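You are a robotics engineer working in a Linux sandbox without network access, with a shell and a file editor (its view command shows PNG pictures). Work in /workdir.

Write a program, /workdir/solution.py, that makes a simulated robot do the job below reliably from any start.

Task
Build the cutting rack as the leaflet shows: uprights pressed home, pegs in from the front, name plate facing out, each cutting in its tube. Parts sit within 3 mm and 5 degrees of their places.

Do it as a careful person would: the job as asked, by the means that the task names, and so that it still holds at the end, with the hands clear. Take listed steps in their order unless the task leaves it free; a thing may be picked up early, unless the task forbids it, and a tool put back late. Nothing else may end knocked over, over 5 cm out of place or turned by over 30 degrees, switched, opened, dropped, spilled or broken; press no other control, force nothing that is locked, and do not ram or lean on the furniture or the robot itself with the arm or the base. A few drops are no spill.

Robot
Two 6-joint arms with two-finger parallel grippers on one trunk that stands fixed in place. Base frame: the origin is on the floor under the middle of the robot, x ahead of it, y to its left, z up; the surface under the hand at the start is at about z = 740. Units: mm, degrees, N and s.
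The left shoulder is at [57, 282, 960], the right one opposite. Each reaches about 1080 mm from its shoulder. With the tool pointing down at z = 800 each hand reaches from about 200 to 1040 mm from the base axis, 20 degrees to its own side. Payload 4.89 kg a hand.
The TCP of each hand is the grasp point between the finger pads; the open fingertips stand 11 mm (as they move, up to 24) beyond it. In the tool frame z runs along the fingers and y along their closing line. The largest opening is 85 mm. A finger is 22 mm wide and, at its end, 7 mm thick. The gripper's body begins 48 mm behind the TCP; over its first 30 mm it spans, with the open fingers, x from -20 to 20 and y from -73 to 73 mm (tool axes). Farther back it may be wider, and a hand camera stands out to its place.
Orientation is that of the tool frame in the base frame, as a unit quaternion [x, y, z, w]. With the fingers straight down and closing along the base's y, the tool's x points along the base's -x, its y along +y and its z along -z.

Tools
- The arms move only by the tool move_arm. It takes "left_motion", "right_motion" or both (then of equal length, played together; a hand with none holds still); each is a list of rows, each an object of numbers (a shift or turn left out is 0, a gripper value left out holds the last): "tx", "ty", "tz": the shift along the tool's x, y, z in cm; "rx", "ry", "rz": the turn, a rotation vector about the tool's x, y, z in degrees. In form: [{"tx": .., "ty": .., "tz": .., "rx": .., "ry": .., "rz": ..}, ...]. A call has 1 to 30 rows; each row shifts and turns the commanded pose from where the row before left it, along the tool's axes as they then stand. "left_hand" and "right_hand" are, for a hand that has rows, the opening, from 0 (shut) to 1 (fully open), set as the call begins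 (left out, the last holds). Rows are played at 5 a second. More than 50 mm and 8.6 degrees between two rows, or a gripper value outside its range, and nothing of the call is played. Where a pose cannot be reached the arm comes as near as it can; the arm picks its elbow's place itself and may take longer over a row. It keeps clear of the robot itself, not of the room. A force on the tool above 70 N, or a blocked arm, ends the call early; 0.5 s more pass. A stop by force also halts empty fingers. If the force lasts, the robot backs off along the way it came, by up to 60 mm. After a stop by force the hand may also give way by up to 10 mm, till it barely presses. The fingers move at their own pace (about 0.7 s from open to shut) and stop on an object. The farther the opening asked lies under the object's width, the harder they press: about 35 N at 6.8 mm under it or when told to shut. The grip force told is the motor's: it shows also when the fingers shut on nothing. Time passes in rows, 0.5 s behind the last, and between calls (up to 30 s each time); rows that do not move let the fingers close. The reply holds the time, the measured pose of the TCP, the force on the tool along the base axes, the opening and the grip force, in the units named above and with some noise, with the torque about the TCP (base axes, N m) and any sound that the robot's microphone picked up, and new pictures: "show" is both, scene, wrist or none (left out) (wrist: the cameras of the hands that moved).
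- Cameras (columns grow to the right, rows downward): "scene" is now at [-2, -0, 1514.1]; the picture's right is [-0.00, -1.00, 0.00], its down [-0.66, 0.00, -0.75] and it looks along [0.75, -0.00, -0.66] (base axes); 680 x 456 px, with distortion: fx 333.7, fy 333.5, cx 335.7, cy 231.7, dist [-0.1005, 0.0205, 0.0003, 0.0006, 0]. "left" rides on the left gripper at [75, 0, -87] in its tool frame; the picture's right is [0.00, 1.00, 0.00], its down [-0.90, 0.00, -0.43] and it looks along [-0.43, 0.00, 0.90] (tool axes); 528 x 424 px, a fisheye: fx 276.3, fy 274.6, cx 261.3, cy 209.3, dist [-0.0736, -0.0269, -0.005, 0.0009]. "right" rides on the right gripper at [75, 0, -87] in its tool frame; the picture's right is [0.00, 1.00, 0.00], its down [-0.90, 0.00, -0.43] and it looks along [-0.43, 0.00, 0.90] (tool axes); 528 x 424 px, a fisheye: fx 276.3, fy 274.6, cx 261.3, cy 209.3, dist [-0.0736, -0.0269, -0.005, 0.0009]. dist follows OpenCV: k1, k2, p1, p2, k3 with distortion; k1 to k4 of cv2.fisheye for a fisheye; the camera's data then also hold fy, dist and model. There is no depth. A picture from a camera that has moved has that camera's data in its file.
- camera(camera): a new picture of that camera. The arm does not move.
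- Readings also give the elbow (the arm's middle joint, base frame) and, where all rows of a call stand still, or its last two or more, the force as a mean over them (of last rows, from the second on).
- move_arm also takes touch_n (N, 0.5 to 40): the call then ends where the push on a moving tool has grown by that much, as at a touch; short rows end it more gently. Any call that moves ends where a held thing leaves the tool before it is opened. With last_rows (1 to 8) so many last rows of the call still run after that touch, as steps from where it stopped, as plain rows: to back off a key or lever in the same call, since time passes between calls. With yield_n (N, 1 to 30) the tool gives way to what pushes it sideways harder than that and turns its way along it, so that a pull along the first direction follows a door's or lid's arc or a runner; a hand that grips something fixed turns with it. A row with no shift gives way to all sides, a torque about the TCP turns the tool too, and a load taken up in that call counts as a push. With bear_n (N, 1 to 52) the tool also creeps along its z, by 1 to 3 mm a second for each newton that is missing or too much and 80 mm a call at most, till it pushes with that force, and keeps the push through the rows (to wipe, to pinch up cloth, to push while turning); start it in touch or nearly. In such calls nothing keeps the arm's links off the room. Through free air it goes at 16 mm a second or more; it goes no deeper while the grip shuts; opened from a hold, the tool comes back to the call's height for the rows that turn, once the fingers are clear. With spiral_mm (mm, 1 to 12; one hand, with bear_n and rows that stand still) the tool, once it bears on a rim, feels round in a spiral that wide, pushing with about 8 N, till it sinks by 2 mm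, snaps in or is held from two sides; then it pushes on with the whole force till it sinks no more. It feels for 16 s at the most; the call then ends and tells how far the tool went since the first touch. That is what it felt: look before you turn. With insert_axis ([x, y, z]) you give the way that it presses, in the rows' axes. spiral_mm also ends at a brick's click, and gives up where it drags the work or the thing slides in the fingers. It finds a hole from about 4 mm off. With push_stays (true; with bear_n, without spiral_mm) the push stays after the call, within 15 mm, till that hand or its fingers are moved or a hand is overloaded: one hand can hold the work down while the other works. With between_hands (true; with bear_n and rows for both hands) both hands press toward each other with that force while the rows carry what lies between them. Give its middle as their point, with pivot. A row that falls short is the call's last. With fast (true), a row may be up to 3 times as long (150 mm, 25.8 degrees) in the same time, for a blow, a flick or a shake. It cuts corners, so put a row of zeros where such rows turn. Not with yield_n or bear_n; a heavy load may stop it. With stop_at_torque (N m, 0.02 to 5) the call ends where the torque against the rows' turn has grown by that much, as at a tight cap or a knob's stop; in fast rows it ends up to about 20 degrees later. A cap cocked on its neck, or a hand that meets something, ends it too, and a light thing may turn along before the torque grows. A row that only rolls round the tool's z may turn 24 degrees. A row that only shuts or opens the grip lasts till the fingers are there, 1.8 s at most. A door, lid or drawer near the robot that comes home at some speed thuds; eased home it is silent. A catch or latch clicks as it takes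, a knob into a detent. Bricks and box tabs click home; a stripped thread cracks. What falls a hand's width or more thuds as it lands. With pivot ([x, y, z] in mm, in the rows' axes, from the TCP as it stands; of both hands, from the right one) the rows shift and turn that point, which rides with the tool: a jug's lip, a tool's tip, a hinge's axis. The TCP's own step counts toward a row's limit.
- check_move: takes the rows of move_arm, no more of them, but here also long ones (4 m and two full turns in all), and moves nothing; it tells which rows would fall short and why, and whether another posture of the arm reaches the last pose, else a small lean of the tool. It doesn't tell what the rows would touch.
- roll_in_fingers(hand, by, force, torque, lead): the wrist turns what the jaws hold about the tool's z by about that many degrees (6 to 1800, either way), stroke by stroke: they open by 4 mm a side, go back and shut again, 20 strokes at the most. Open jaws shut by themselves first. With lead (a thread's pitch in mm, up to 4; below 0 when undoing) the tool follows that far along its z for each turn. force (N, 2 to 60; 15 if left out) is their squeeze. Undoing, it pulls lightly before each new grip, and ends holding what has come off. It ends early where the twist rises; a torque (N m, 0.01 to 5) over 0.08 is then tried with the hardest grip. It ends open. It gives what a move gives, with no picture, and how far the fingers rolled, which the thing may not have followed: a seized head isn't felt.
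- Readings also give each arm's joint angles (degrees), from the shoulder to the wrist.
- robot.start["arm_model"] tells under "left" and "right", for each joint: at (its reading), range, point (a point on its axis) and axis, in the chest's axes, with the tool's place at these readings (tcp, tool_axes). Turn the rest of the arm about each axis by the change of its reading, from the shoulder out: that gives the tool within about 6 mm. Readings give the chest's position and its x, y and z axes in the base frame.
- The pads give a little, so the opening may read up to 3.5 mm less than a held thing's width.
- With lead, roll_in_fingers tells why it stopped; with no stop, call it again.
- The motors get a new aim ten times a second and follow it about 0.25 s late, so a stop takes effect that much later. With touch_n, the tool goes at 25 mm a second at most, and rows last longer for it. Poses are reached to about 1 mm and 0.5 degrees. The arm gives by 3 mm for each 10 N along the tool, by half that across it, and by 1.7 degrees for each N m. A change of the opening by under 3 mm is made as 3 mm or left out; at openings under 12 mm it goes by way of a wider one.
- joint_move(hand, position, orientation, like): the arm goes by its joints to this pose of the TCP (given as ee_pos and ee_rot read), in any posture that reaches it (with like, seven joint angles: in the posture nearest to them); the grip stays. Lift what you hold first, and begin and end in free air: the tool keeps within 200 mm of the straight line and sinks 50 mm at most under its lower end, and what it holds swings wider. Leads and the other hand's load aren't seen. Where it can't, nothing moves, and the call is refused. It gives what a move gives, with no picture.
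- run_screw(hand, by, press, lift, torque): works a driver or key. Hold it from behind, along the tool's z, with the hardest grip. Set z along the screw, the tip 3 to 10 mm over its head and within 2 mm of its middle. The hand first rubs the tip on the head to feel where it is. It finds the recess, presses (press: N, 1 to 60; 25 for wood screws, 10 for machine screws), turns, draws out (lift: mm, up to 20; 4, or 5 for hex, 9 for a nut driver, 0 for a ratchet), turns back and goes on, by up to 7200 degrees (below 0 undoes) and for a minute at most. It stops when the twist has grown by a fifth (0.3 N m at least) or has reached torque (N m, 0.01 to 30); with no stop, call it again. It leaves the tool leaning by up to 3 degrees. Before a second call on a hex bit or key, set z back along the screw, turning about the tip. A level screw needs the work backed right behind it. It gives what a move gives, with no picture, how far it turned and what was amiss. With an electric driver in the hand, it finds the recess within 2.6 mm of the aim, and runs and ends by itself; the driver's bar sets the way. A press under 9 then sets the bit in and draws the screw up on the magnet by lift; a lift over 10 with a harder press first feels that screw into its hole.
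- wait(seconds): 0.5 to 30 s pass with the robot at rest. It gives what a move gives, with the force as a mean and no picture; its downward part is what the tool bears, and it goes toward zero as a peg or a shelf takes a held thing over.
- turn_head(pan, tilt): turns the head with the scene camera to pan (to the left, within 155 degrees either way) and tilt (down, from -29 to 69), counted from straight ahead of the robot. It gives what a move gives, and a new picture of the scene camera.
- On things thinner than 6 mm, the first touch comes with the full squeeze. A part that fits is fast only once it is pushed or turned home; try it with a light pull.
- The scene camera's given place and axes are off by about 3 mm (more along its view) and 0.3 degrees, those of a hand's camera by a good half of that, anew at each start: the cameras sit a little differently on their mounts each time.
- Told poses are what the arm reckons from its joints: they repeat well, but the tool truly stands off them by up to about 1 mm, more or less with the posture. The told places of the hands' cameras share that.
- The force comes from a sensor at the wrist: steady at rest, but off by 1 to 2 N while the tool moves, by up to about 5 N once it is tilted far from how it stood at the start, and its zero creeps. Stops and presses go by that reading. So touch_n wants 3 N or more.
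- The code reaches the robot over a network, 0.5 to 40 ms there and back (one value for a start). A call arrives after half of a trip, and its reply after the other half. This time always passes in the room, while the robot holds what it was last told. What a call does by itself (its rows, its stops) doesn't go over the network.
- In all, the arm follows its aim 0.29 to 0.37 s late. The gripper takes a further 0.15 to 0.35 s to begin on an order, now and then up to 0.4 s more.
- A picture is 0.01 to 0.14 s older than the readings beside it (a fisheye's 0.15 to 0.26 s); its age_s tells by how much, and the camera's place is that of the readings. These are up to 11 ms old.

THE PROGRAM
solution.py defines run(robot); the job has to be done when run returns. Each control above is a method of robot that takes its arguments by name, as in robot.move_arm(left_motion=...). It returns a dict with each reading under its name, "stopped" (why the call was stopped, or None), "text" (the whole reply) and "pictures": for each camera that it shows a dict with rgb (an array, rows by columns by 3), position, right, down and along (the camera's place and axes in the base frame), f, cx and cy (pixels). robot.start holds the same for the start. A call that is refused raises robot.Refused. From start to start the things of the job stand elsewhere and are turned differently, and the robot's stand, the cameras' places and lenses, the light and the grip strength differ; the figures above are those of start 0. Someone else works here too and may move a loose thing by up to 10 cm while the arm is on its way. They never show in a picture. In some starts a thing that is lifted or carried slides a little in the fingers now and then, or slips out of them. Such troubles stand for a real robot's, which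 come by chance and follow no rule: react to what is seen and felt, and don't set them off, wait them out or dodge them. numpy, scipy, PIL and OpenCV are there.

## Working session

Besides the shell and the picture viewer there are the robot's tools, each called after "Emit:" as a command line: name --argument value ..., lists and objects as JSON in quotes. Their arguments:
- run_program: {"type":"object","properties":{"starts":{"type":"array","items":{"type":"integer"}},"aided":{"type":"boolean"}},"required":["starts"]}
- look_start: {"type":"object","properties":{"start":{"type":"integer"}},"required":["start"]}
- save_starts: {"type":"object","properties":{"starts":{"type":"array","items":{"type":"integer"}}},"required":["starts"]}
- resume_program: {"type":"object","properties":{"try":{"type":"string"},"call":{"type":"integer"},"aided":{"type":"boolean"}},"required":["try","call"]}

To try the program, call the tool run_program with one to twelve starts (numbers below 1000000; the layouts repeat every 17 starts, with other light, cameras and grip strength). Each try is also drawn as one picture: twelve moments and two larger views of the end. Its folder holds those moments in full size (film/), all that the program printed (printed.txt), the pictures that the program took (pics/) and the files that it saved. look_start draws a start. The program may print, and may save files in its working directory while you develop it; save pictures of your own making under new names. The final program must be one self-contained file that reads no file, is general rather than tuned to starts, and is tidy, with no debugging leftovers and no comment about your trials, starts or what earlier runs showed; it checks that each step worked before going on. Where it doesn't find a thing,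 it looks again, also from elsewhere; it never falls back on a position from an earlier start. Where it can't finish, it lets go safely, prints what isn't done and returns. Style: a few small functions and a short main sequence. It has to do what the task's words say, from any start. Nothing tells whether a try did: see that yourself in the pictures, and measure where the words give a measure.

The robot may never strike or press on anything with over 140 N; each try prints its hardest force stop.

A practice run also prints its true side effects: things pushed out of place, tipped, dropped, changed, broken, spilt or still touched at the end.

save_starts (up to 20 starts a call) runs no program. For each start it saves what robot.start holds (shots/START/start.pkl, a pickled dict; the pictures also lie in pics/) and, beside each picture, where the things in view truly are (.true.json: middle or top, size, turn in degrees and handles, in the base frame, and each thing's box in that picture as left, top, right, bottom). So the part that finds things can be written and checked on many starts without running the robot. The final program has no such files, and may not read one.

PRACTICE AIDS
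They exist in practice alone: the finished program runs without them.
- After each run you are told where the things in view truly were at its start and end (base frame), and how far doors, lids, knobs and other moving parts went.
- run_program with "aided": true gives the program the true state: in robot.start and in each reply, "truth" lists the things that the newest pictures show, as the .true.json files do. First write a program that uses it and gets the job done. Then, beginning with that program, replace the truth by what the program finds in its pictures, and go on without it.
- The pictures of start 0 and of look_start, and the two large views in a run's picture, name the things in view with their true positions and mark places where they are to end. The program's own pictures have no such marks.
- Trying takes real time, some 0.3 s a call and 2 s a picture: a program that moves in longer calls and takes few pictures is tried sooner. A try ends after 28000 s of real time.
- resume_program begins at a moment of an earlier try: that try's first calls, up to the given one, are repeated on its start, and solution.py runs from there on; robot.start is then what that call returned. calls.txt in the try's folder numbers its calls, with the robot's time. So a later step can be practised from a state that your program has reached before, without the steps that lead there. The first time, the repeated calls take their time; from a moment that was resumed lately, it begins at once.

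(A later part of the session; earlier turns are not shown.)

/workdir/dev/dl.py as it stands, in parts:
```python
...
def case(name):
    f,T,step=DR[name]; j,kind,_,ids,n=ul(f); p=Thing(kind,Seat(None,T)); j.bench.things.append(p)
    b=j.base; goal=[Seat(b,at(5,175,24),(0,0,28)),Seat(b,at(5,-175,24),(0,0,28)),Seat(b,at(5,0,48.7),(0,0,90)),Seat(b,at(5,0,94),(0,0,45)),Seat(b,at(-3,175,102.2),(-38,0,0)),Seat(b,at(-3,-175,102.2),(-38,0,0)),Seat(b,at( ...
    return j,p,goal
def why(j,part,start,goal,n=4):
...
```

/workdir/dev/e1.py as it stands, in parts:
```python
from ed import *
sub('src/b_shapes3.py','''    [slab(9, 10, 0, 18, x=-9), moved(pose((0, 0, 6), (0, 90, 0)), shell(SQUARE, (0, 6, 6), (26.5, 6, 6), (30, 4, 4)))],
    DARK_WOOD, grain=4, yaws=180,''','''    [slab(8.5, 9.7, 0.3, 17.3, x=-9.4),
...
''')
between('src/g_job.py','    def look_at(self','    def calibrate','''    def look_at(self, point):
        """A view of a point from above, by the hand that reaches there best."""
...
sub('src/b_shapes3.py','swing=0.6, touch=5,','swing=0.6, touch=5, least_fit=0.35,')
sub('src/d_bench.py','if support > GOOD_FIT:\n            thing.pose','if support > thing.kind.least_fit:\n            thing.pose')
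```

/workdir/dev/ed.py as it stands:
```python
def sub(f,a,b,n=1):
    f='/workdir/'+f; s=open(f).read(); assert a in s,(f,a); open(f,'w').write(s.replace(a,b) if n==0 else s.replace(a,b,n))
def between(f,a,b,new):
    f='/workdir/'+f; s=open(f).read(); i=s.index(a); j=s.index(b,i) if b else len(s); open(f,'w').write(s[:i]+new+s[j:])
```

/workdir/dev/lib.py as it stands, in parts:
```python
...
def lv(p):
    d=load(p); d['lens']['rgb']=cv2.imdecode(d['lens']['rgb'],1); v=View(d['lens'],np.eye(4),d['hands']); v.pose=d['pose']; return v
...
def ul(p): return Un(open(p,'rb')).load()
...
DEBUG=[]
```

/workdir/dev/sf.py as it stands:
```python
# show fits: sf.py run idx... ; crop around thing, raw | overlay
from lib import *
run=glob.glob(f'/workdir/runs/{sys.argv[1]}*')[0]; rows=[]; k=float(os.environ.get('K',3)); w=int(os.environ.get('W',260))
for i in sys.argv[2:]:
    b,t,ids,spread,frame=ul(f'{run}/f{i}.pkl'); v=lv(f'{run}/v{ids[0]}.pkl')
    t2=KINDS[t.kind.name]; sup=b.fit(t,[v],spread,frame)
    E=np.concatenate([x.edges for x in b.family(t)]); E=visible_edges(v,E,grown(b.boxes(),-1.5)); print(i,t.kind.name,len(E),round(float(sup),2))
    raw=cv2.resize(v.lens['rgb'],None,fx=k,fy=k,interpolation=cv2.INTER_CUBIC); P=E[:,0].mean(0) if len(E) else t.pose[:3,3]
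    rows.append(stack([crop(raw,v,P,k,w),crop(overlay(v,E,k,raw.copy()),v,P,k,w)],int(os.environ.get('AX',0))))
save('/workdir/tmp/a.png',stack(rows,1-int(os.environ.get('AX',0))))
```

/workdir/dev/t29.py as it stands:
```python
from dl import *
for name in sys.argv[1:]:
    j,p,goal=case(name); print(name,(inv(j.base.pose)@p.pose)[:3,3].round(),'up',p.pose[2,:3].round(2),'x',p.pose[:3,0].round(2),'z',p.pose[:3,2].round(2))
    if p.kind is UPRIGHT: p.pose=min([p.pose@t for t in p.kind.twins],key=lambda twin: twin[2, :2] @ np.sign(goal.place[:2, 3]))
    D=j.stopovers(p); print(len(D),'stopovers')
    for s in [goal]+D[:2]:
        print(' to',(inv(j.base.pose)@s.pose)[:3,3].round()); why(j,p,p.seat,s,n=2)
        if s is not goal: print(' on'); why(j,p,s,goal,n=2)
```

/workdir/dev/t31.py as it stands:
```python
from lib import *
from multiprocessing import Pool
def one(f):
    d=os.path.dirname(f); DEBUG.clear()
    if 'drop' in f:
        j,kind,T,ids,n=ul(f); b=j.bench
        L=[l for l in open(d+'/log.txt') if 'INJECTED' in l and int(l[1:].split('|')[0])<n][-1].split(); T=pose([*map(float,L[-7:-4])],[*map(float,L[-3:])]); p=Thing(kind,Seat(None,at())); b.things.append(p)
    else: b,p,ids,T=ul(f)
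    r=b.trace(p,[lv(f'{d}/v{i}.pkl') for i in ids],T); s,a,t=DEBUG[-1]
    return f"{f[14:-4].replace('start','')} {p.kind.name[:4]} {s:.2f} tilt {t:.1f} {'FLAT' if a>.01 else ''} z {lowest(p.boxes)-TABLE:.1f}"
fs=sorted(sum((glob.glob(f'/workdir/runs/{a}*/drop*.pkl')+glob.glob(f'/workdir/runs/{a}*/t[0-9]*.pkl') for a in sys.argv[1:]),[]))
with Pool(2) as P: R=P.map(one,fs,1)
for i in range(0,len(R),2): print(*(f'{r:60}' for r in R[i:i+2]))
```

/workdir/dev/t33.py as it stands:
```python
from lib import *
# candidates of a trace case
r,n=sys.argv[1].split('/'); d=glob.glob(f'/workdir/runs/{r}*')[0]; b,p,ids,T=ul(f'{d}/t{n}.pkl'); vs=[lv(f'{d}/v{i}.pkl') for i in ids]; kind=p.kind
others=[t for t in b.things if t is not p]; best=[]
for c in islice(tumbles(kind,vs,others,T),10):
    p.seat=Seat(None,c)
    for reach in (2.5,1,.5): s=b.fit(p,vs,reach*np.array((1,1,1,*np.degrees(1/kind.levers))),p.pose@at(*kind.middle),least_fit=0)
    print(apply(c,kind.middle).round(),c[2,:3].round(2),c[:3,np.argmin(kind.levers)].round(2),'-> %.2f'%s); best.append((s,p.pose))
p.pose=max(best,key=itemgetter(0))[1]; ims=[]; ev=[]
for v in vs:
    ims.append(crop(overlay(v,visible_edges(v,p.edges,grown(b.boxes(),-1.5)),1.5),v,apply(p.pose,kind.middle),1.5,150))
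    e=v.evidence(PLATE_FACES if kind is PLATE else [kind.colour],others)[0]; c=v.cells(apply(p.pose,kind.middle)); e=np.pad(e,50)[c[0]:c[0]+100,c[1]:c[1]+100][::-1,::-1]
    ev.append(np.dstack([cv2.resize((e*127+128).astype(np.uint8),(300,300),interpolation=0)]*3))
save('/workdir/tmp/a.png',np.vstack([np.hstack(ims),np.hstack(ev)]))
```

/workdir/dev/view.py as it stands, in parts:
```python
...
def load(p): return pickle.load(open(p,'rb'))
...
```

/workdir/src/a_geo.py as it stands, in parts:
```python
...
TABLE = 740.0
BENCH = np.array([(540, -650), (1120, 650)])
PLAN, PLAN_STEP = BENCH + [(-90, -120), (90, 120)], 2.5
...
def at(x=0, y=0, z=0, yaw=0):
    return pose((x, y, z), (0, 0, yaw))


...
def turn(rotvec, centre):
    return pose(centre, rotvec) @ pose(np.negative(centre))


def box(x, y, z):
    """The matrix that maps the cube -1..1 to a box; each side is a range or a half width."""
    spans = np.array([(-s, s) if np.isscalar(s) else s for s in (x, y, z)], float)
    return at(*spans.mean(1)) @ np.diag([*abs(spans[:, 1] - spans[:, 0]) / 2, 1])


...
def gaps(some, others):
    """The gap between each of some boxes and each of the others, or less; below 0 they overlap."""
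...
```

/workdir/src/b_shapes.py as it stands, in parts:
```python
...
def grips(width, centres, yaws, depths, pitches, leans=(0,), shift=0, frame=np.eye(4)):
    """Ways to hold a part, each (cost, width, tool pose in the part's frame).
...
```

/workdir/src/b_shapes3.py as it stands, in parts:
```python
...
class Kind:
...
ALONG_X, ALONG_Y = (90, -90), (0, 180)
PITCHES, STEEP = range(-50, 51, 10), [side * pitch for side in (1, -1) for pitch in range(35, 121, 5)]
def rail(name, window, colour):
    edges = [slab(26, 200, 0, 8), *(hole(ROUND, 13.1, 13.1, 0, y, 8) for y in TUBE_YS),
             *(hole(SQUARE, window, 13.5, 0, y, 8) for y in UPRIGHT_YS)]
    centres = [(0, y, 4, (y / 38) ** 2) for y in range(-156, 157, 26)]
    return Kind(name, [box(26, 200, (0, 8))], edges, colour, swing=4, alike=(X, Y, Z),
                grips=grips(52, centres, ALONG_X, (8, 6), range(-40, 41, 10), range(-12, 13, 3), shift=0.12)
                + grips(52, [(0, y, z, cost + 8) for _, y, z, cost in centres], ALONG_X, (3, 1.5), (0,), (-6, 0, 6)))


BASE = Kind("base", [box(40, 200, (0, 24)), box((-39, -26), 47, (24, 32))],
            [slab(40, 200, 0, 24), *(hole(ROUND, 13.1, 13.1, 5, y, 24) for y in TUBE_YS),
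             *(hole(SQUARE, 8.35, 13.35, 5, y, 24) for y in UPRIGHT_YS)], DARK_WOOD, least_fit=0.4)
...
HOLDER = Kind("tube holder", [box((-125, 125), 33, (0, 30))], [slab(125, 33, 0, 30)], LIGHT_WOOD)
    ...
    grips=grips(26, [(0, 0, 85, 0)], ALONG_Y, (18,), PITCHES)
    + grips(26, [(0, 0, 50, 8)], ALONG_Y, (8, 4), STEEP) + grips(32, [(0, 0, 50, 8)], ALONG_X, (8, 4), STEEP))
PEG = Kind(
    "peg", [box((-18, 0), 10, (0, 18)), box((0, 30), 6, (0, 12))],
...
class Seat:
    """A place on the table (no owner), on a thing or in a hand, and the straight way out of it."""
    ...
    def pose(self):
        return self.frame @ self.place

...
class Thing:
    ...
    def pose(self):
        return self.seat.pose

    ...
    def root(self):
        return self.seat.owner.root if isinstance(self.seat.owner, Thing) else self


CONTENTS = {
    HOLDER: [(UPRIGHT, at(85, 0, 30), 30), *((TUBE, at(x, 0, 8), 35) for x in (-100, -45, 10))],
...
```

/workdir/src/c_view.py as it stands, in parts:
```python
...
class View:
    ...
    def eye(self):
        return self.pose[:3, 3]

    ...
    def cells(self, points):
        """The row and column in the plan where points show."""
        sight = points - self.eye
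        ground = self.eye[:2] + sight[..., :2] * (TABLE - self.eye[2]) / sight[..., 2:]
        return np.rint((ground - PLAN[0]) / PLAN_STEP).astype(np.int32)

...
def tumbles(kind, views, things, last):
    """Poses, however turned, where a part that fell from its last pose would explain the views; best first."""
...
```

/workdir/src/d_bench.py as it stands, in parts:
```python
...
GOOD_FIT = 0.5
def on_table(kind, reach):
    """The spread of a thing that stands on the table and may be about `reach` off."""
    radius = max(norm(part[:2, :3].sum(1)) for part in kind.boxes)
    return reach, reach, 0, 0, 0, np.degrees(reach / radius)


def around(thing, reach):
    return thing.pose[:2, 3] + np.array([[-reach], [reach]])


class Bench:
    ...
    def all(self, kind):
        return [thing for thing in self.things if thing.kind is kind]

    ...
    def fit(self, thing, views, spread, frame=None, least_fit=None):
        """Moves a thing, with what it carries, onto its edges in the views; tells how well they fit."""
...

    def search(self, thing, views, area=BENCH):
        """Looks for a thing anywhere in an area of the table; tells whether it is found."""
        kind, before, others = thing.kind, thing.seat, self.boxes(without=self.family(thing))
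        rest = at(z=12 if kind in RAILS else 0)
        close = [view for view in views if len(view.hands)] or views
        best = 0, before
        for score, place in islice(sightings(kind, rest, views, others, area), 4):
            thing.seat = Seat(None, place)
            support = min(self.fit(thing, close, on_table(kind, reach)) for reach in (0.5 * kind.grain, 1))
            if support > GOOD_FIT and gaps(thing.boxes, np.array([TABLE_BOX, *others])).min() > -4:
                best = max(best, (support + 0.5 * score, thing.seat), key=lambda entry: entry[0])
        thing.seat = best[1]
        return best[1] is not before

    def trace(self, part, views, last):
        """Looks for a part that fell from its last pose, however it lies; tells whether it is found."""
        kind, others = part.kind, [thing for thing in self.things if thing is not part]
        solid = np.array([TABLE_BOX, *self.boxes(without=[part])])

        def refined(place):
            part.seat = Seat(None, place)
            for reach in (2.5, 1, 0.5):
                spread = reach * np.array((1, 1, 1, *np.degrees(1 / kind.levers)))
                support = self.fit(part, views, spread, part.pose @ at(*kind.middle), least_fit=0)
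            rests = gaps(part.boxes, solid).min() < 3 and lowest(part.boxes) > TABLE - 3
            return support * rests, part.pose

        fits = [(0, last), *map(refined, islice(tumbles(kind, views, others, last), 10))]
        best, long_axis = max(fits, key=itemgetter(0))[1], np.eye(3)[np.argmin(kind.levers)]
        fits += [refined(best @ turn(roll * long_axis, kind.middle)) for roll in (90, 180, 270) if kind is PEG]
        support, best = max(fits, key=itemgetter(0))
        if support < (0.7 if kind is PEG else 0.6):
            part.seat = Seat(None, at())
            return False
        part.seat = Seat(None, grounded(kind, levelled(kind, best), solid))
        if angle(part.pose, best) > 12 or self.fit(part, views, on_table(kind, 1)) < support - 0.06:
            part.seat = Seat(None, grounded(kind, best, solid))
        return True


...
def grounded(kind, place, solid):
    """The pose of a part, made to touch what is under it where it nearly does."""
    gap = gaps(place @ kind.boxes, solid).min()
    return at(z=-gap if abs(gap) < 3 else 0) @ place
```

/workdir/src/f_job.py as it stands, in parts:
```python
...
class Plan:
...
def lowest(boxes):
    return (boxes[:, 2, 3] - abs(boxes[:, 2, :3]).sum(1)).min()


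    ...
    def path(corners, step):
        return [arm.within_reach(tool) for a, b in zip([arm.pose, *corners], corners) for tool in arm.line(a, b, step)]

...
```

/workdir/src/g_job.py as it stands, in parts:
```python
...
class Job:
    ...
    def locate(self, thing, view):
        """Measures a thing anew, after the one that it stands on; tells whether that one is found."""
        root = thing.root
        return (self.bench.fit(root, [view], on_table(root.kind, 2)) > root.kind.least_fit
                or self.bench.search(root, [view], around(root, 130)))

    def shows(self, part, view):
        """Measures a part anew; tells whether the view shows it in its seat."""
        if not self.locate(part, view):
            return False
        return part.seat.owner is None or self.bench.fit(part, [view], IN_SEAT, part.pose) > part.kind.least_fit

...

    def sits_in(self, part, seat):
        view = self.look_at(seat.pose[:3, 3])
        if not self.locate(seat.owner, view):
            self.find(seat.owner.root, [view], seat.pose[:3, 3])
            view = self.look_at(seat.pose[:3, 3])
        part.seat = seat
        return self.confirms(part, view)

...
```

View /workdir/tmp/a.png

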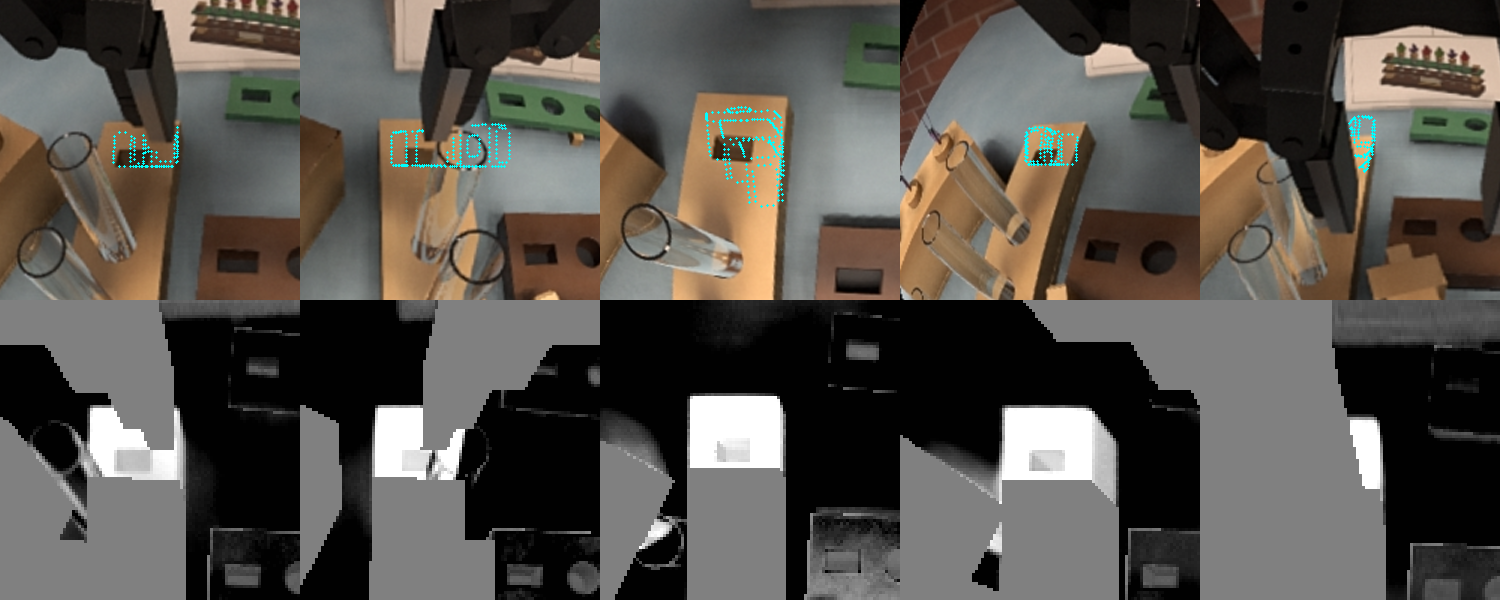

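```bash
cd /workdir; sed -n '/^\[63|.*INJ/,/^\[86|/p' runs/040_start105/log.txt | cut -c1-130; grep -h 'search tube holder\|search cutting block\|search plate\|search base' runs/040_start10[25]/log.txt | cut -c1-90 | awk -F'[][|]' '$2>50'; echo; for f in runs/02[1-9]*/log.txt runs/03*/log.txt runs/04*/log.txt; do awk -F'[][|]' -v f=$f '/=== STEP/{s=1} s&&/search/&&!/peg/{print f,$0}' $f; done | cut -c6-120 | grep -v 040_start106 | head -20; cd dev; n=$(sed -n '/^\[63|.*INJ/,/^\[86|/p' ../runs/040_start105/log.txt | grep -m1 'fit.*holder' | grep -o 'fit[0-9]*' | cut -c4-); W=260 K=1.2 AX=1 python3 sf.py 040_start105 $n
```

```text
[63|114] INJECTED DROP upright 8 17 783.2 184.1 869.4 / -0.19 0.19 -3.10
[63|114] TROUBLE in place : a move ended early: injected drop
[63|114] RECOVER upright
[64|115]   l grip 40.0 -> 40.2 0.0 F [-0.5, 0.0, -0.3] 
[68|120]   fit15 v68 base sup 0.93 d -0.5 0.1 0.0 / 0.00 0.00 0.26  at 769.5 9.9 -2.65
[68|120]   fit16 v68 base sup 0.64 d 0.0 0.0 0.0 / 0.00 0.00 0.00  at 769.5 9.9 -2.65
[68|120]   fit17 v68 upright sup 0.16 d 0.0 0.0 0.0 / 0.00 0.00 0.00
[71|123]   fit18 v71 tube holder sup 1.00 d -0.3 -0.1 0.0 / 0.00 0.00 0.02  at 780.9 266.3 -0.69
[71|123]   fit19 v71 tube holder sup 0.48 d -0.0 -0.0 0.0 / 0.00 0.00 -0.00  at 780.9 266.3 -0.69
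[71|123]   search tube holder True 725.9 266.9 740.0 / 0.00 0.00 -0.76
[71|123]   fit20 v71 upright sup 0.40 d 0.0 0.0 0.0 / 0.00 0.00 0.00
[86|140]   TRACE upright False [ 0.  0. 44.] up [0.0, 0.0, 1.0]
[71|123]   search tube holder True 725.9 266.9 740.0 / 0.00 0.00 -0.76

021_start12/log.txt [544|901]   search base False 816.9 38.1 740.0 / 0.00 0.00 -0.50
021_start8/log.txt [126|217]   search base False 865.7 -14.2 740.0 / 0.00 0.00 -2.14
021_start8/log.txt [152|254]   search green rail True 973.0 -10.4 752.0 / 0.00 0.00 5.17
023_start16/log.txt [153|257]   search base False 757.6 -41.7 740.0 / 0.00 0.00 -4.13
023_start16/log.txt [156|260]   search base False 757.6 -41.7 740.0 / 0.00 0.00 -4.13
023_start16/log.txt [160|273]   search base False 757.6 -41.7 740.0 / 0.00 0.00 -4.13
023_start16/log.txt [163|276]   search base False 757.6 -41.7 740.0 / 0.00 0.00 -4.13
023_start16/log.txt [167|284]   search base False 757.6 -41.7 740.0 / 0.00 0.00 -4.13
023_start16/log.txt [171|304]   search base False 757.6 -41.7 740.0 / 0.00 0.00 -4.13
024_start17/log.txt [159|282]   search green rail False 0.0 0.0 0.0 / 0.00 0.00 0.00
024_start17/log.txt [162|284]   search green rail False 0.0 0.0 0.0 / 0.00 0.00 0.00
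024_start17/log.txt [165|288]   search green rail False 0.0 0.0 0.0 / 0.00 0.00 0.00
024_start17/log.txt [169|299]   search green rail False 0.0 0.0 0.0 / 0.00 0.00 0.00
024_start17/log.txt [172|302]   search green rail False 0.0 0.0 0.0 / 0.00 0.00 0.00
024_start17/log.txt [176|312]   search green rail False 0.0 0.0 0.0 / 0.00 0.00 0.00
024_start17/log.txt [179|316]   search green rail False 0.0 0.0 0.0 / 0.00 0.00 0.00
024_start17/log.txt [182|320]   search green rail False 0.0 0.0 0.0 / 0.00 0.00 0.00
024_start17/log.txt [186|332]   search green rail False 0.0 0.0 0.0 / 0.00 0.00 0.00
024_start17/log.txt [190|343]   search green rail False 0.0 0.0 0.0 / 0.00 0.00 0.00
024_start17/log.txt [194|353]   search green rail False 0.0 0.0 0.0 / 0.00 0.00 0.00
18 tube holder 137 1.0
```

View /workdir/tmp/a.png

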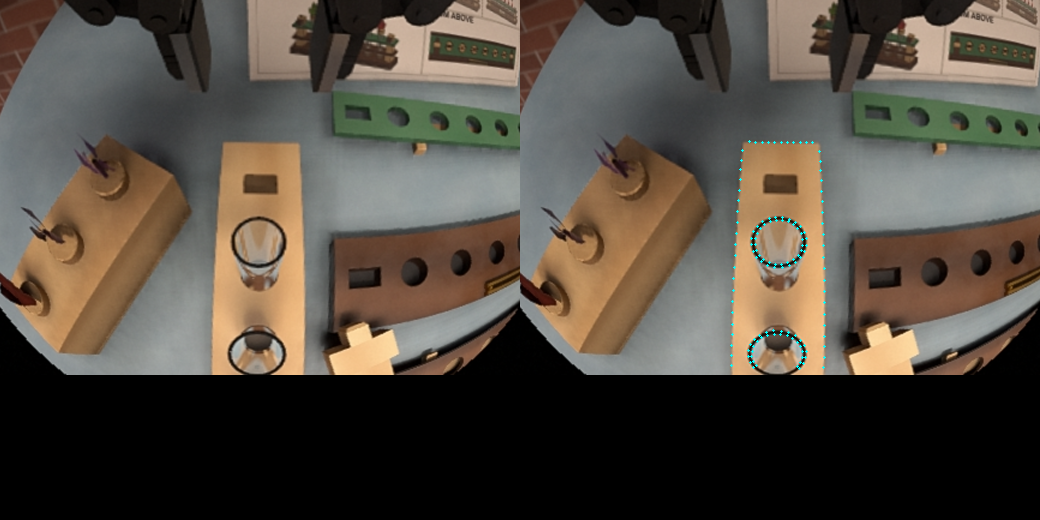

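```bash
cd /workdir/dev; export OMP_NUM_THREADS=1 OPENBLAS_NUM_THREADS=1; cat > e_.py <<'E'
from ed import *
between('src/g_job.py','''        root = thing.root
        return (self.bench.fit(root''','    def shows(self','''        root = thing.root
        support = self.bench.fit(root, [view], on_table(root.kind, 2))
        return support > root.kind.least_fit or (
            root.kind.colour is not None and self.bench.search(root, [view], around(root, 130), support + 0.2))

''')
sub('src/d_bench.py','def search(self, thing, views, area=BENCH):','def search(self, thing, views, area=BENCH, to_beat=0):')
sub('src/d_bench.py','if support > GOOD_FIT and gaps','if support > max(GOOD_FIT, to_beat) and gaps')
sub('src/g_job.py','''    def sits_in(self, part, seat):
''','''    def sits_in(self, part, seat):
        part.seat = NOWHERE
''')
sub('src/g_job.py','part.seat = Seat(None, at())','part.seat = NOWHERE')
sub('src/d_bench.py','part.seat = Seat(None, at())','part.seat = NOWHERE')
sub('src/b_shapes3.py','CONTENTS = {','NOWHERE = Seat(None, at())\nCONTENTS = {')
sub('src/c_view.py','/ PLAN_STEP).astype(np.int32)','/ PLAN_STEP).clip(-9999, 9999).astype(np.int32)')
between('src/b_shapes3.py','    return Kind(name, [box(26, 200, (0, 8))]','BASE = Kind','''    ways = grips(52, centres, ALONG_X, (8, 6), range(-40, 41, 10), range(-12, 13, 3), shift=0.12)
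    ways += grips(52, [(0, y, z, cost + 8) for _, y, z, cost in centres], ALONG_X, (3, 1.5), (0,), (-6, 0, 6))
    ways += grips(36, [(0, 0, 4, HOLEC)], ALONG_Y, (1,), (0,))     # a finger in each of the middle holes
    hole_walls = [box(8, (side * 36.4, side * 40), (0, 8)) for side in (1, -1)]
    return Kind(name, [box(26, 200, (0, 8)), *hole_walls], edges, colour, grips=ways, swing=4,
                tender=slice(1, None), alike=(X, Y, Z))


'''.replace('HOLEC','14'))
between('src/b_shapes3.py','    + grips(26, [(0, 0, 50, 8)], ALONG_Y','PEG = Kind','''    + [way for z, half in ((12, 24), (50, 16), (90, 8))
       for way in grips(26, [(0, 0, z, 8 + abs(z - 50) / 20)], ALONG_Y, (8, 3, 8 - half), STEEP)
       + grips(2 * half, [(0, 0, z, 8 + abs(z - 50) / 20)], ALONG_X, (8, 3, -5), STEEP)])
''')
E
python3 e_.py
cat > t34.py <<'E'
# add trace cases (run/tN:step) to the drop cache
from lib import *
DR=load('/workdir/tmp/drops.pkl')
for a in sys.argv[1:]:
    r,n=a.split('/'); n,step=n.split(':'); d=glob.glob(f'/workdir/runs/{r}*')[0]; b,p,ids,T=ul(f'{d}/t{n}.pkl')
    if r=='040_start105' and n=='86': h=b.all(HOLDER); h=max(h,key=lambda t:t.pose[1,3]); h.pose=at(780.9,266.3,740,-.69)
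    ok=b.trace(p,[lv(f'{d}/v{i}.pkl') for i in ids],T); print(a,ok)
    if ok: DR[f'{r[:3]}_{r[9:]}t{n}s{step}']=(f'{d}/t{n}.pkl',p.pose,int(step))
pickle.dump(DR,open('/workdir/tmp/drops.pkl','wb'))
E
python3 - <<'E'
from ed import *
sub('dev/dl.py',"f,T,step=DR[name]; j,kind,_,ids,n=ul(f); p=Thing(kind,Seat(None,T)); j.bench.things.append(p)","""f,T,step=DR[name]
    if 'drop' in f: j,kind,_,ids,n=ul(f); p=Thing(kind,Seat(None,T)); j.bench.things.append(p)
    else: j=ul(os.path.dirname(f)+'/ck0.pkl')[0]; j.bench,p,*_=ul(f); j.base=j.bench.all(BASE)[0]; p.seat=Seat(None,T)""")
E
python3 -W ignore t34.py 040_start103/219:2 040_start105/86:0 040_start106/86:0 040_start107/237:1; python3 -W ignore t27.py 0123
```

```text
040_start103/219:2 True
040_start105/86:0 False
040_start106/86:0 True
040_start107/237:1 True
102drop0 uprig [  4. 175.  70.] up [-0. -0.  1.] | l c0 w26 0/0 0s
102drop1 uprig [  93. -197.   32.] up [-1.  0. -0.] | r c10 w26 10/1 1s | l c27 w26 51/50 1s
103drop0 uprig [  2. 119.  37.] up [-0. -1.  0.] | l c25 w32 45/45 1s
103drop1 uprig [  -7. -358.   21.] up [-0.98  0.01 -0.19] NO WAY 0s
104drop0 uprig [ 31. 193.  84.] up [-0. -0.  1.] | l c1 w26 0/0 0s
104drop1 uprig [  15. -286.   75.] up [-0.  0.  1.] | r c18 w32 35/35 0s
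105drop0 uprig [ -4. 187.  77.] up [ 0.15 -0.22  0.96] | l c17 w32 24/35 0s
105drop1 uprig [  15. -182.   84.] up [-0. -0.  1.] | r c0 w26 0/0 0s
106drop0 uprig [-63. 132.  21.] up [-0.98  0.05 -0.18] | l c13 w26 3/1 0s | l c27 w26 51/50 1s
106drop1 uprig [  23. -151.   37.] up [-0.  1.  0.] | l c25 w32 45/45 1s
107drop2 dark  [-73.  -8.  16.] up [-0.  0.  1.] | l c16 w36 nan/0 2s
107drop3 green [64. -5. 23.] up [-0.23 -0.01  0.97] | l c8 w52 19/6 0s
108drop2 dark  [-86.  10.  13.] up [-0.02  0.04  1.  ] | l c4 w52 3/3 1s
108drop3 green [114.   1.  16.] up [-0.  0.  1.] | l c13 w52 16/16 0s
109drop2 dark  [-106.   -8.   16.] up [-0.  0.  1.] | l c1 w52 0/0 0s
109drop3 green [119.   1.  16.] up [-0. -0.  1.] | l c2 w52 0/0 0s
110drop2 dark  [-150.   11.   16.] up [-0. -0.  1.] | r c2 w52 10/10 0s
110drop3 green [84.  9. 22.] up [-0.01  0.05  1.  ] | r c12 w52 24/22 0s
040_103t219s2 dark  [-68.  -7.  16.] up [-0.23 -0.02  0.97] | l c18 w36 14/0 2s
040_106t86s0 uprig [-75. 217.  21.] up [-0.98  0.01 -0.19] NO WAY 1s
040_107t237s1 uprig [ -55. -216.   34.] up [-0.98 -0.01  0.19] | r c23 w26 21/1 1s | l c27 w26 51/50 0s
```

```bash
cd /workdir/dev; export OMP_NUM_THREADS=1 OPENBLAS_NUM_THREADS=1; python3 -W ignore t29.py 103drop1 040_106t86s0 | grep -A4 '^ to \[ *-22\. *-153\|^[0-9]*drop\|^040' | grep -v 'tilt ok' | cut -c1-130; sed -i "s/^others=\[t for/if r=='040_start105': max(b.all(HOLDER),key=lambda t:t.pose[1,3]).pose=at(780.9,266.3,740,-.69)\nothers=[t for/" t33.py; python3 -W ignore t33.py 040_start105/86
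```

```text
103drop1 [  30. -336.   29.] up [ 0.98 -0.01 -0.19] x [-0.17 -0.07  0.98] z [-0.88 -0.43 -0.19]
4 stopovers
 to [   5. -175.   24.]
--
 to [ -22. -153.   53.]
     r 26 19 [(-5.1, 'start', 5, 'cutting'), (5.3, 'goal', 15, 'tube')]
     r 26 19 [(-5.1, 'start', 11, 'cutting'), (18.3, 'goal', 14, 'tube')]
--
040_106t86s0 [-32. 214.  29.] up [ 0.98 -0.01 -0.19] x [-0.19  0.02  0.98] z [-0.98  0.06 -0.19]
4 stopovers
 to [  5. 175.  24.]
--
 to [ -22. -153.   53.]
     l 26 19 [(-2.6, 'start', 5, 'tube'), (16.0, 'goal', 13, 'upright')]
     l 26 16 [(-7.1, 'start', 5, 'tube'), (39.1, 'goal', 0, 'base')]
[689. 190. 782.] [-0.77 -0.05 -0.64] [ 0.74  0.2  -0.64] -> 0.31
[696. 193. 794.] [-0.49 -0.11 -0.86] [ 0.5   0.08 -0.86] -> 0.26
[685. 184. 782.] [-0.71  0.32 -0.62] [ 0.72  0.31 -0.62] -> 0.28
[692. 186. 793.] [ 0.55 -0.11  0.83] [-0.56 -0.06  0.83] -> 0.26
[686. 186. 778.] [ 0.7  -0.63  0.33] [-0.91 -0.25  0.33] -> 0.31
[690. 186. 775.] [-0.09  0.91  0.41] [-0.89 -0.19  0.41] -> 0.39
[687. 185. 774.] [-0.87  0.03 -0.5 ] [ 0.8   0.33 -0.5 ] -> 0.29
[686. 187. 777.] [ 0.47 -0.85  0.26] [-0.92 -0.31  0.26] -> 0.41
[687. 189. 772.] [ 0.98 -0.08  0.2 ] [-0.94 -0.27  0.2 ] -> 0.41
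[695. 192. 790.] [ 0.53 -0.29  0.79] [-0.6  -0.11  0.79] -> 0.28
```

View /workdir/tmp/a.png

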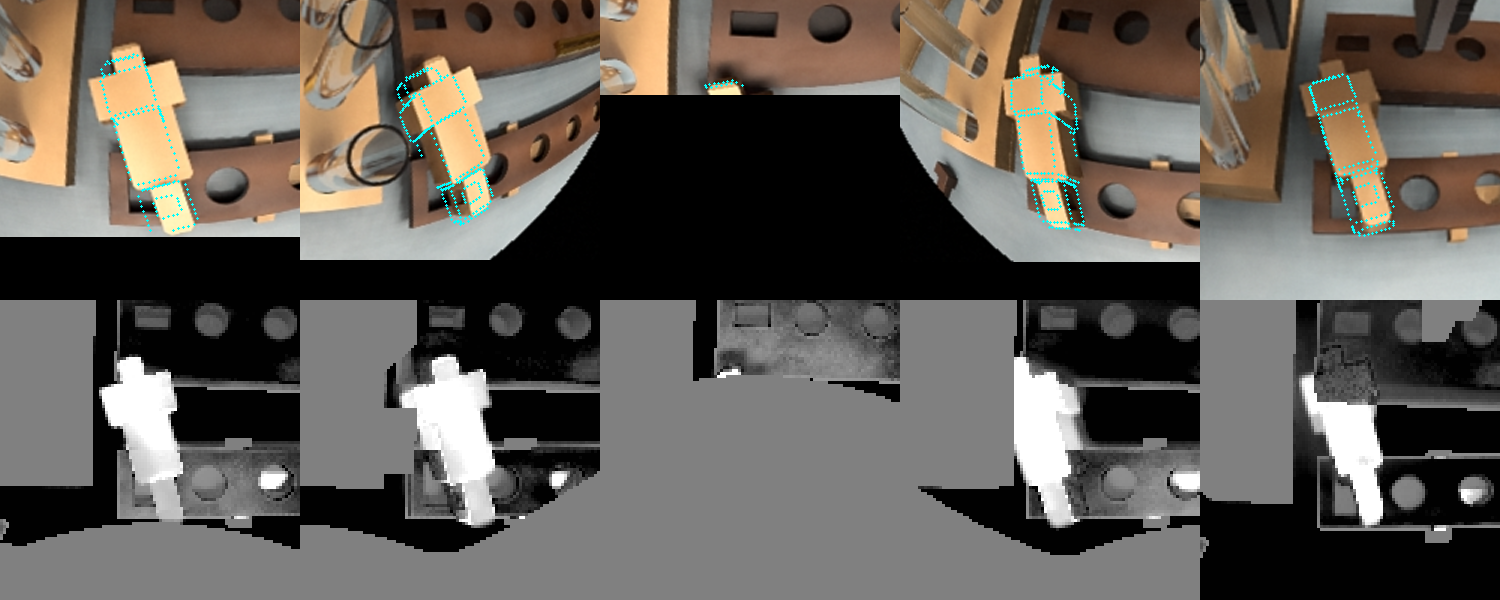

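```bash
cd /workdir/dev; export OMP_NUM_THREADS=1 OPENBLAS_NUM_THREADS=1; cat > e_.py <<'E'
from ed import *
between('src/d_bench.py','        def refined(place):','        support, best = max(fits, key','''        def refined(place, reaches=(2.5, 1, 0.5)):
            part.seat = Seat(None, place)
            for reach in reaches:
                spread = reach * np.array((1, 1, 1, *np.degrees(1 / kind.levers)))
                support = self.fit(part, views, spread, part.pose @ at(*kind.middle), least_fit=0)
            rests = gaps(part.boxes, solid).min() < 3 and lowest(part.boxes) > TABLE - 3
            return support * rests, part.pose

        fits = [(0, last), *map(refined, islice(tumbles(kind, views, others, last), 10))]
        long_axis = np.eye(3)[np.argmin(kind.levers)]
        for _, place in sorted(fits, key=itemgetter(0))[-2:] if kind.rests else ():
            fits += [refined(place @ turn(roll * long_axis, kind.middle), (4, 2, 1, 0.5)) for roll in range(45, 360, 45)]
''')
sub('dev/t31.py','r=b.trace(p,[lv(f\'{d}/v{i}.pkl\') for i in ids],T); s,a,t=DEBUG[-1]','''if '040_start105/t86' in f: max(b.all(HOLDER),key=lambda t:t.pose[1,3]).pose=at(780.9,266.3,740,-.69)
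    if not p.kind.rests or '040_start105' in f and 't86' not in f: return ''
    vs=[lv(f'{d}/v{i}.pkl') for i in ids]; r=b.trace(p,vs,T); s=b.fit(p,vs,(.1,.1,.1,.1,.1,.1)) if r else 0''')
between('dev/t31.py','''{s:.2f} tilt''','fs=sorted','''{s:.2f} {p.pose[2,:3].round(2)}"\n''')
sub('dev/t31.py','R=P.map(one,fs,1)','R=[r for r in P.map(one,fs,1) if r]')
E
python3 e_.py; time python3 -W ignore t31.py 026 028 039 040
```

```text
026_102/drop0 upri 0.88 [-0. -0.  1.]                        026_102/drop1 upri 0.85 [-1.    0.   -0.03]                 
026_103/drop0 upri 0.82 [0. 1. 0.]                           026_103/drop1 upri 0.76 [ 0.98 -0.01 -0.19]                 
026_104/drop0 upri 0.83 [0. 0. 1.]                           026_104/drop1 upri 0.84 [ 0. -0.  1.]                       
026_105/drop0 upri 0.82 [ 0.15 -0.22  0.96]                  026_105/drop1 upri 0.81 [-0.  0.  1.]                       
026_106/drop0 upri 0.65 [ 0.98 -0.05 -0.18]                  026_106/drop1 upri 0.75 [-0.  1.  0.]                       
028_111/drop4 peg 0.00 [0. 0. 1.]                            028_111/drop5 peg 0.79 [0.1  0.02 0.99]                     
028_113/drop4 peg 0.67 [-0.23 -0.04 -0.97]                   028_113/drop5 peg 0.84 [-0.21  0.05 -0.98]                  
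028_114/drop4 peg 0.89 [-0.13 -0.99  0.02]                   028_114/drop5 peg 0.90 [-0.2  -0.02 -0.98]                  
028_116/drop4 peg 0.79 [-0.12  0.99  0.05]                   039_113/t365 peg 0.00 [0. 0. 1.]                            
039_113/t497 peg 0.86 [-0.15  0.99  0.03]                    039_113/t613 peg 0.83 [-0.11 -0.99 -0.02]                   
039_114/t326 peg 0.75 [-0.17 -0.98 -0.05]                    039_114/t438 peg 0.88 [ 0. -0.  1.]                         
039_114/t478 peg 0.76 [0.09 0.04 1.  ]                       039_114/t554 peg 0.69 [0.12 0.05 0.99]                      
039_114/t630 peg 0.61 [0.12 0.06 0.99]                       039_116/t313 peg 0.00 [0. 0. 1.]                            
039_116/t328 peg 0.00 [0. 0. 1.]                             039_116/t343 peg 0.63 [0.36 0.58 0.73]                      
039_116/t382 peg 0.78 [-0.18  0.07 -0.98]                    040_105/t86 upri 0.86 [ 0.01  1.   -0.05]                   
040_106/t86 upri 0.62 [-0.98 -0.   -0.19]                    040_107/t237 upri 0.71 [-0.98 -0.01  0.19]                  
real	2m24.854s
user	4m33.192s
sys	0m5.816s
```

```bash
cd /workdir/dev; export OMP_NUM_THREADS=1 OPENBLAS_NUM_THREADS=1; cat > e_.py <<'E'
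from ed import *
between('src/d_bench.py','        def refined(place','        support, best = max(fits, key','''        def refined(place):
            part.seat = Seat(None, place)
            for reach in (2.5, 1.5, 1, 0.5):
                spread = reach * np.array((1, 1, 1, *np.degrees(1 / kind.levers)))
                support = self.fit(part, views, spread, part.pose @ at(*kind.middle), least_fit=0)
            near = gaps(part.boxes, solid).min(0) < 3
            rests = near[1:].any() or near[0] and abs(part.pose[2, :3]).max() > 0.95
            return support * (rests and lowest(part.boxes) > TABLE - 3), part.pose

        fits = [(0, last), *map(refined, islice(tumbles(kind, views, others, last), 10))]
        long_axis = np.eye(3)[np.argmin(kind.levers)]
        for _, place in sorted(fits, key=itemgetter(0))[-3:] if kind.rests else ():
            fits += [refined(place @ turn(roll * long_axis, kind.middle)) for roll in range(45, 360, 45)]
''')
E
python3 e_.py; time python3 -W ignore t31.py 026 028 039 040
```

```text
026_102/drop0 upri 0.88 [-0. -0.  1.]                        026_102/drop1 upri 0.86 [-1.    0.   -0.03]                 
026_103/drop0 upri 0.82 [0. 1. 0.]                           026_103/drop1 upri 0.72 [-0.98  0.01 -0.2 ]                 
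026_104/drop0 upri 0.83 [-0. -0.  1.]                        026_104/drop1 upri 0.84 [ 0. -0.  1.]                       
026_105/drop0 upri 0.82 [ 0.15 -0.22  0.96]                  026_105/drop1 upri 0.81 [-0.  0.  1.]                       
026_106/drop0 upri 0.66 [-0.98  0.05 -0.18]                  026_106/drop1 upri 0.75 [ 0. -1.  0.]                       
028_111/drop4 peg 0.00 [0. 0. 1.]                            028_111/drop5 peg 0.79 [0.1  0.02 0.99]                     
028_113/drop4 peg 0.60 [-0.25 -0.05 -0.97]                   028_113/drop5 peg 0.82 [-0.2   0.03 -0.98]                  
028_114/drop4 peg 0.88 [-0.13 -0.99  0.02]                   028_114/drop5 peg 0.89 [-0.2  -0.02 -0.98]                  
028_116/drop4 peg 0.79 [-0.11  0.99  0.05]                   039_113/t365 peg 0.00 [0. 0. 1.]                            
039_113/t497 peg 0.82 [-0.14  0.99 -0.  ]                    039_113/t613 peg 0.84 [-0.11 -0.99 -0.02]                   
039_114/t326 peg 0.75 [-0.17 -0.98 -0.05]                    039_114/t438 peg 0.88 [ 0. -0.  1.]                         
039_114/t478 peg 0.76 [0.09 0.03 1.  ]                       039_114/t554 peg 0.63 [0.09 0.04 0.99]                      
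039_114/t630 peg 0.64 [0.13 0.06 0.99]                       039_116/t313 peg 0.00 [0. 0. 1.]                            
039_116/t328 peg 0.00 [0. 0. 1.]                             039_116/t343 peg 0.00 [0. 0. 1.]                            
039_116/t382 peg 0.78 [-0.18  0.07 -0.98]                    040_105/t86 upri 0.85 [-0.02 -1.   -0.04]                   
040_106/t86 upri 0.65 [-0.98 -0.01 -0.19]                    040_107/t237 upri 0.71 [-0.98 -0.01  0.19]                  
real	3m15.070s
user	6m7.195s
sys	0m8.310s
```

```bash
cd /workdir/dev; export OMP_NUM_THREADS=1 OPENBLAS_NUM_THREADS=1; python3 - <<'E'
from ed import *
sub('src/d_bench.py','part.seat = Seat(None, grounded(kind, best, solid))','part.seat = Seat(None, best)')
E
python3 -W ignore t33.py 039_start113/365
```

```text
[1032.   74.  817.] [ 0.69 -0.32 -0.65] [-0.23  0.69  0.69] -> 0.41
[828. 101. 803.] [ 0.08 -0.9   0.43] [-0.08 -0.99  0.08] -> 0.42
[831. 111. 799.] [-0.18 -0.89  0.42] [ 0.22 -0.96 -0.18] -> 0.46
[830. 115. 800.] [-0.05  0.75  0.66] [ 0.05  1.   -0.05] -> 0.49
[826. 102. 805.] [ 0.13 -0.68  0.72] [-0.03 -0.99  0.13] -> 0.40
[664.  93. 754.] [0.14 0.85 0.5 ] [ 0.98 -0.13  0.14] -> 0.43
[665.  92. 753.] [0.06 0.99 0.09] [ 0.99 -0.13  0.06] -> 0.52
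[994. -82. 864.] [-0.26  0.89  0.37] [ 0.8  -0.54 -0.26] -> 0.49
[831. 110. 800.] [ 0.47  0.02 -0.88] [0.88 0.01 0.47] -> 0.37
[830. 108. 801.] [-0.37 -0.52  0.77] [ 0.41 -0.83 -0.37] -> 0.52
```

View /workdir/tmp/a.png

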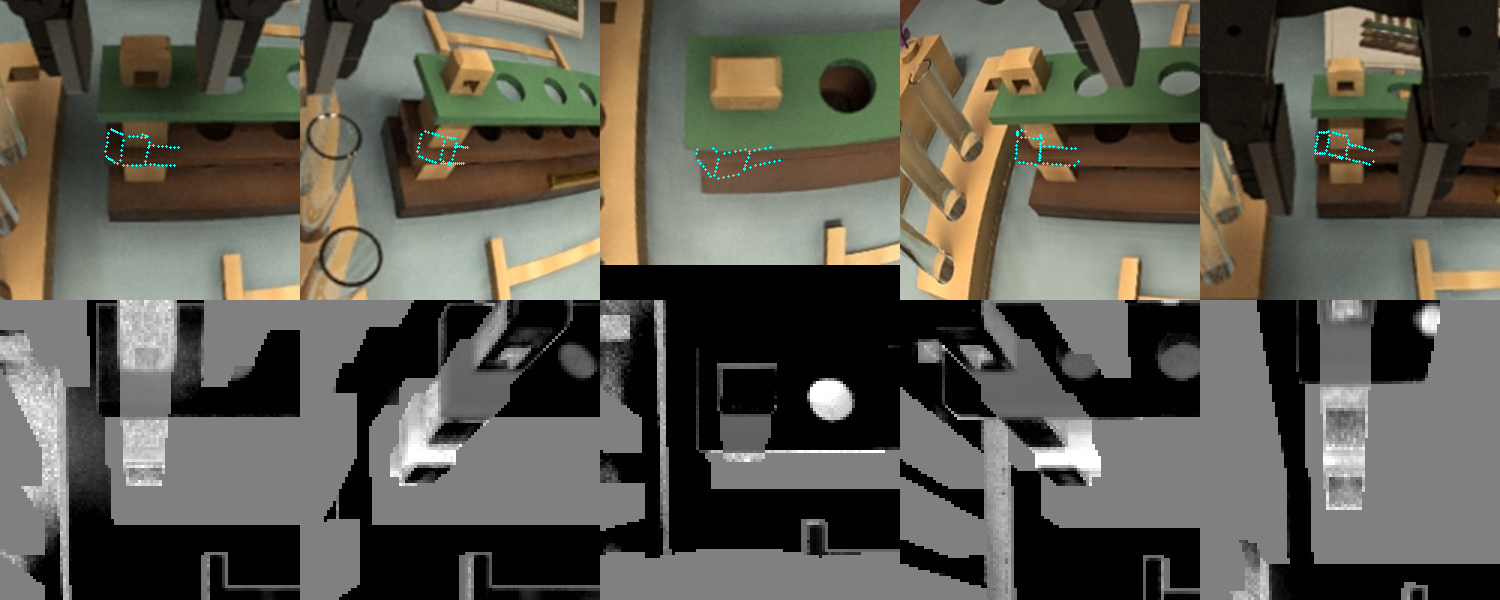

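```bash
cd /workdir/dev; export OMP_NUM_THREADS=1 OPENBLAS_NUM_THREADS=1; cat > e_.py <<'E'
from ed import *
between('src/d_bench.py','        fits = [(0, last), *map(refined','        if support < (0.7','''        fits = [refined(place) for place in islice(tumbles(kind, views, others, last), 10)]
        long_axis, rolls = np.eye(3)[np.argmin(kind.levers)], range(45, 360, 45) if kind.rests else ()
        fits += [refined(place @ turn(roll * long_axis, kind.middle)) for _, place in fits for roll in rolls]
        support, best = max(fits, key=itemgetter(0), default=(0, last))
''')
sub('src/d_bench.py','for reach in (2.5, 1.5, 1, 0.5)','for reach in (2.5, 1, 0.5)')
E
python3 e_.py; time python3 -W ignore t31.py 026 028 039 040 | sed 's/\[[^]]*\]//g; s/  */ /g' | tr '\n' ' '
```

```text
026_102/drop0 upri 0.88 026_102/drop1 upri 0.86  026_103/drop0 upri 0.82 026_103/drop1 upri 0.76  026_104/drop0 upri 0.83 026_104/drop1 upri 0.84  026_105/drop0 upri 0.82 026_105/drop1 upri 0.81  026_106/drop0 upri 0.68 026_106/drop1 upri 0.75  028_111/drop4 peg 0.00 028_111/drop5 peg 0.82  028_113/drop4 peg 0.84 028_113/drop5 peg 0.85  028_114/drop4 peg 0.90 028_114/drop5 peg 0.91  028_116/drop4 peg 0.80 039_113/t365 peg 0.00  039_113/t497 peg 0.86 039_113/t613 peg 0.88  039_114/t326 peg 0.84 039_114/t438 peg 0.88  039_114/t478 peg 0.88 039_114/t554 peg 0.82  039_114/t630 peg 0.78 039_116/t313 peg 0.00  039_116/t328 peg 0.00 039_116/t343 peg 0.00  039_116/t382 peg 0.78 040_105/t86 upri 0.86  040_106/t86 upri 0.64 040_107/t237 upri 0.79  
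real	5m14.415s
user	9m52.574s
sys	0m11.765s
```

```bash
cd /workdir; export OMP_NUM_THREADS=1; for a in 105:257 106:103 107:62 102:91; do sed -n "/^\[${a#*:}|.*INJ/,\$p" runs/040_start${a%:*}/log.txt | grep HELD | head -3 | cut -c1-90; done; python3 - <<'E'
import glob,re,collections,numpy as np
D=collections.defaultdict(list)
for f in glob.glob('/workdir/runs/02[45]*/log.txt')+glob.glob('/workdir/runs/03[679]*/log.txt'):
    L=[re.search(r'v(\d+) (.*) HELD sup ([\d.]+)',l) for l in open(f)]; V=collections.defaultdict(list)
    for m in L:
        if m: V[m[1],m[2]].append(float(m[3]))
    for (v,k),s in V.items(): D[k].append(max(s))
for k,s in D.items(): print(k,len(s),np.percentile(s,[0,1,5,25,50]).round(2))
E
cd dev; W=170 K=1 python3 sf.py 040_start105 $(sed -n "/^\[257|.*INJ/,\$p" ../runs/040_start105/log.txt | grep -m1 HELD | grep -o 'fit[0-9]*' | cut -c4-) 12
```

```text
[260|418]   fit28 v260 upright HELD sup 0.59 d 0.0 0.2 0.0 / -0.04 -0.00 0.02
[260|418]   fit29 v260 upright HELD sup 0.45 d 0.0 -0.0 0.0 / 0.00 -0.00 -0.00
[260|418]   fit30 v260 upright HELD sup 0.45 d 0.0 -0.0 0.0 / 0.00 -0.00 -0.00
[106|179]   fit27 v106 upright HELD sup 0.48 d 0.0 0.0 -0.0 / -0.00 0.00 0.00
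[106|179]   fit28 v106 upright HELD sup 0.57 d -0.2 0.4 2.7 / -0.10 -1.42 0.04
[106|179]   fit29 v106 upright HELD sup 0.57 d -0.1 0.5 -0.1 / 0.06 -0.27 0.00
[65|117]   fit15 v65 upright HELD sup 0.60 d -0.0 0.2 -0.0 / -0.00 -0.01 0.01
[65|117]   fit16 v65 upright HELD sup 0.83 d -0.2 -0.3 6.3 / 0.07 -1.48 -0.04
[65|117]   fit17 v65 upright HELD sup 0.82 d -0.1 -0.1 0.3 / 0.02 -0.23 -0.00
[94|175]   fit25 v94 upright HELD sup 0.31 d -0.0 0.0 0.0 / -0.00 0.00 -0.00
[94|175]   fit26 v94 upright HELD sup 0.47 d -0.0 0.0 0.0 / -0.00 0.00 -0.00
[94|175]   fit27 v94 upright HELD sup 0.47 d -0.0 0.0 0.0 / -0.00 0.00 -0.00
upright 138 [0.72 0.77 0.81 0.87 0.92]
dark rail 332 [0.78 0.82 0.85 0.9  0.93]
green rail 203 [0.43 0.65 0.92 0.96 0.97]
peg 250 [0.65 0.69 0.74 0.82 0.89]
name plate 44 [0.73 0.76 0.82 0.9  0.96]
tube 185 [0.65 0.74 0.85 0.93 0.96]
cutting 214 [0.26 0.46 0.61 0.7  0.78]
28 upright 155 0.59
12 upright 161 0.9
```

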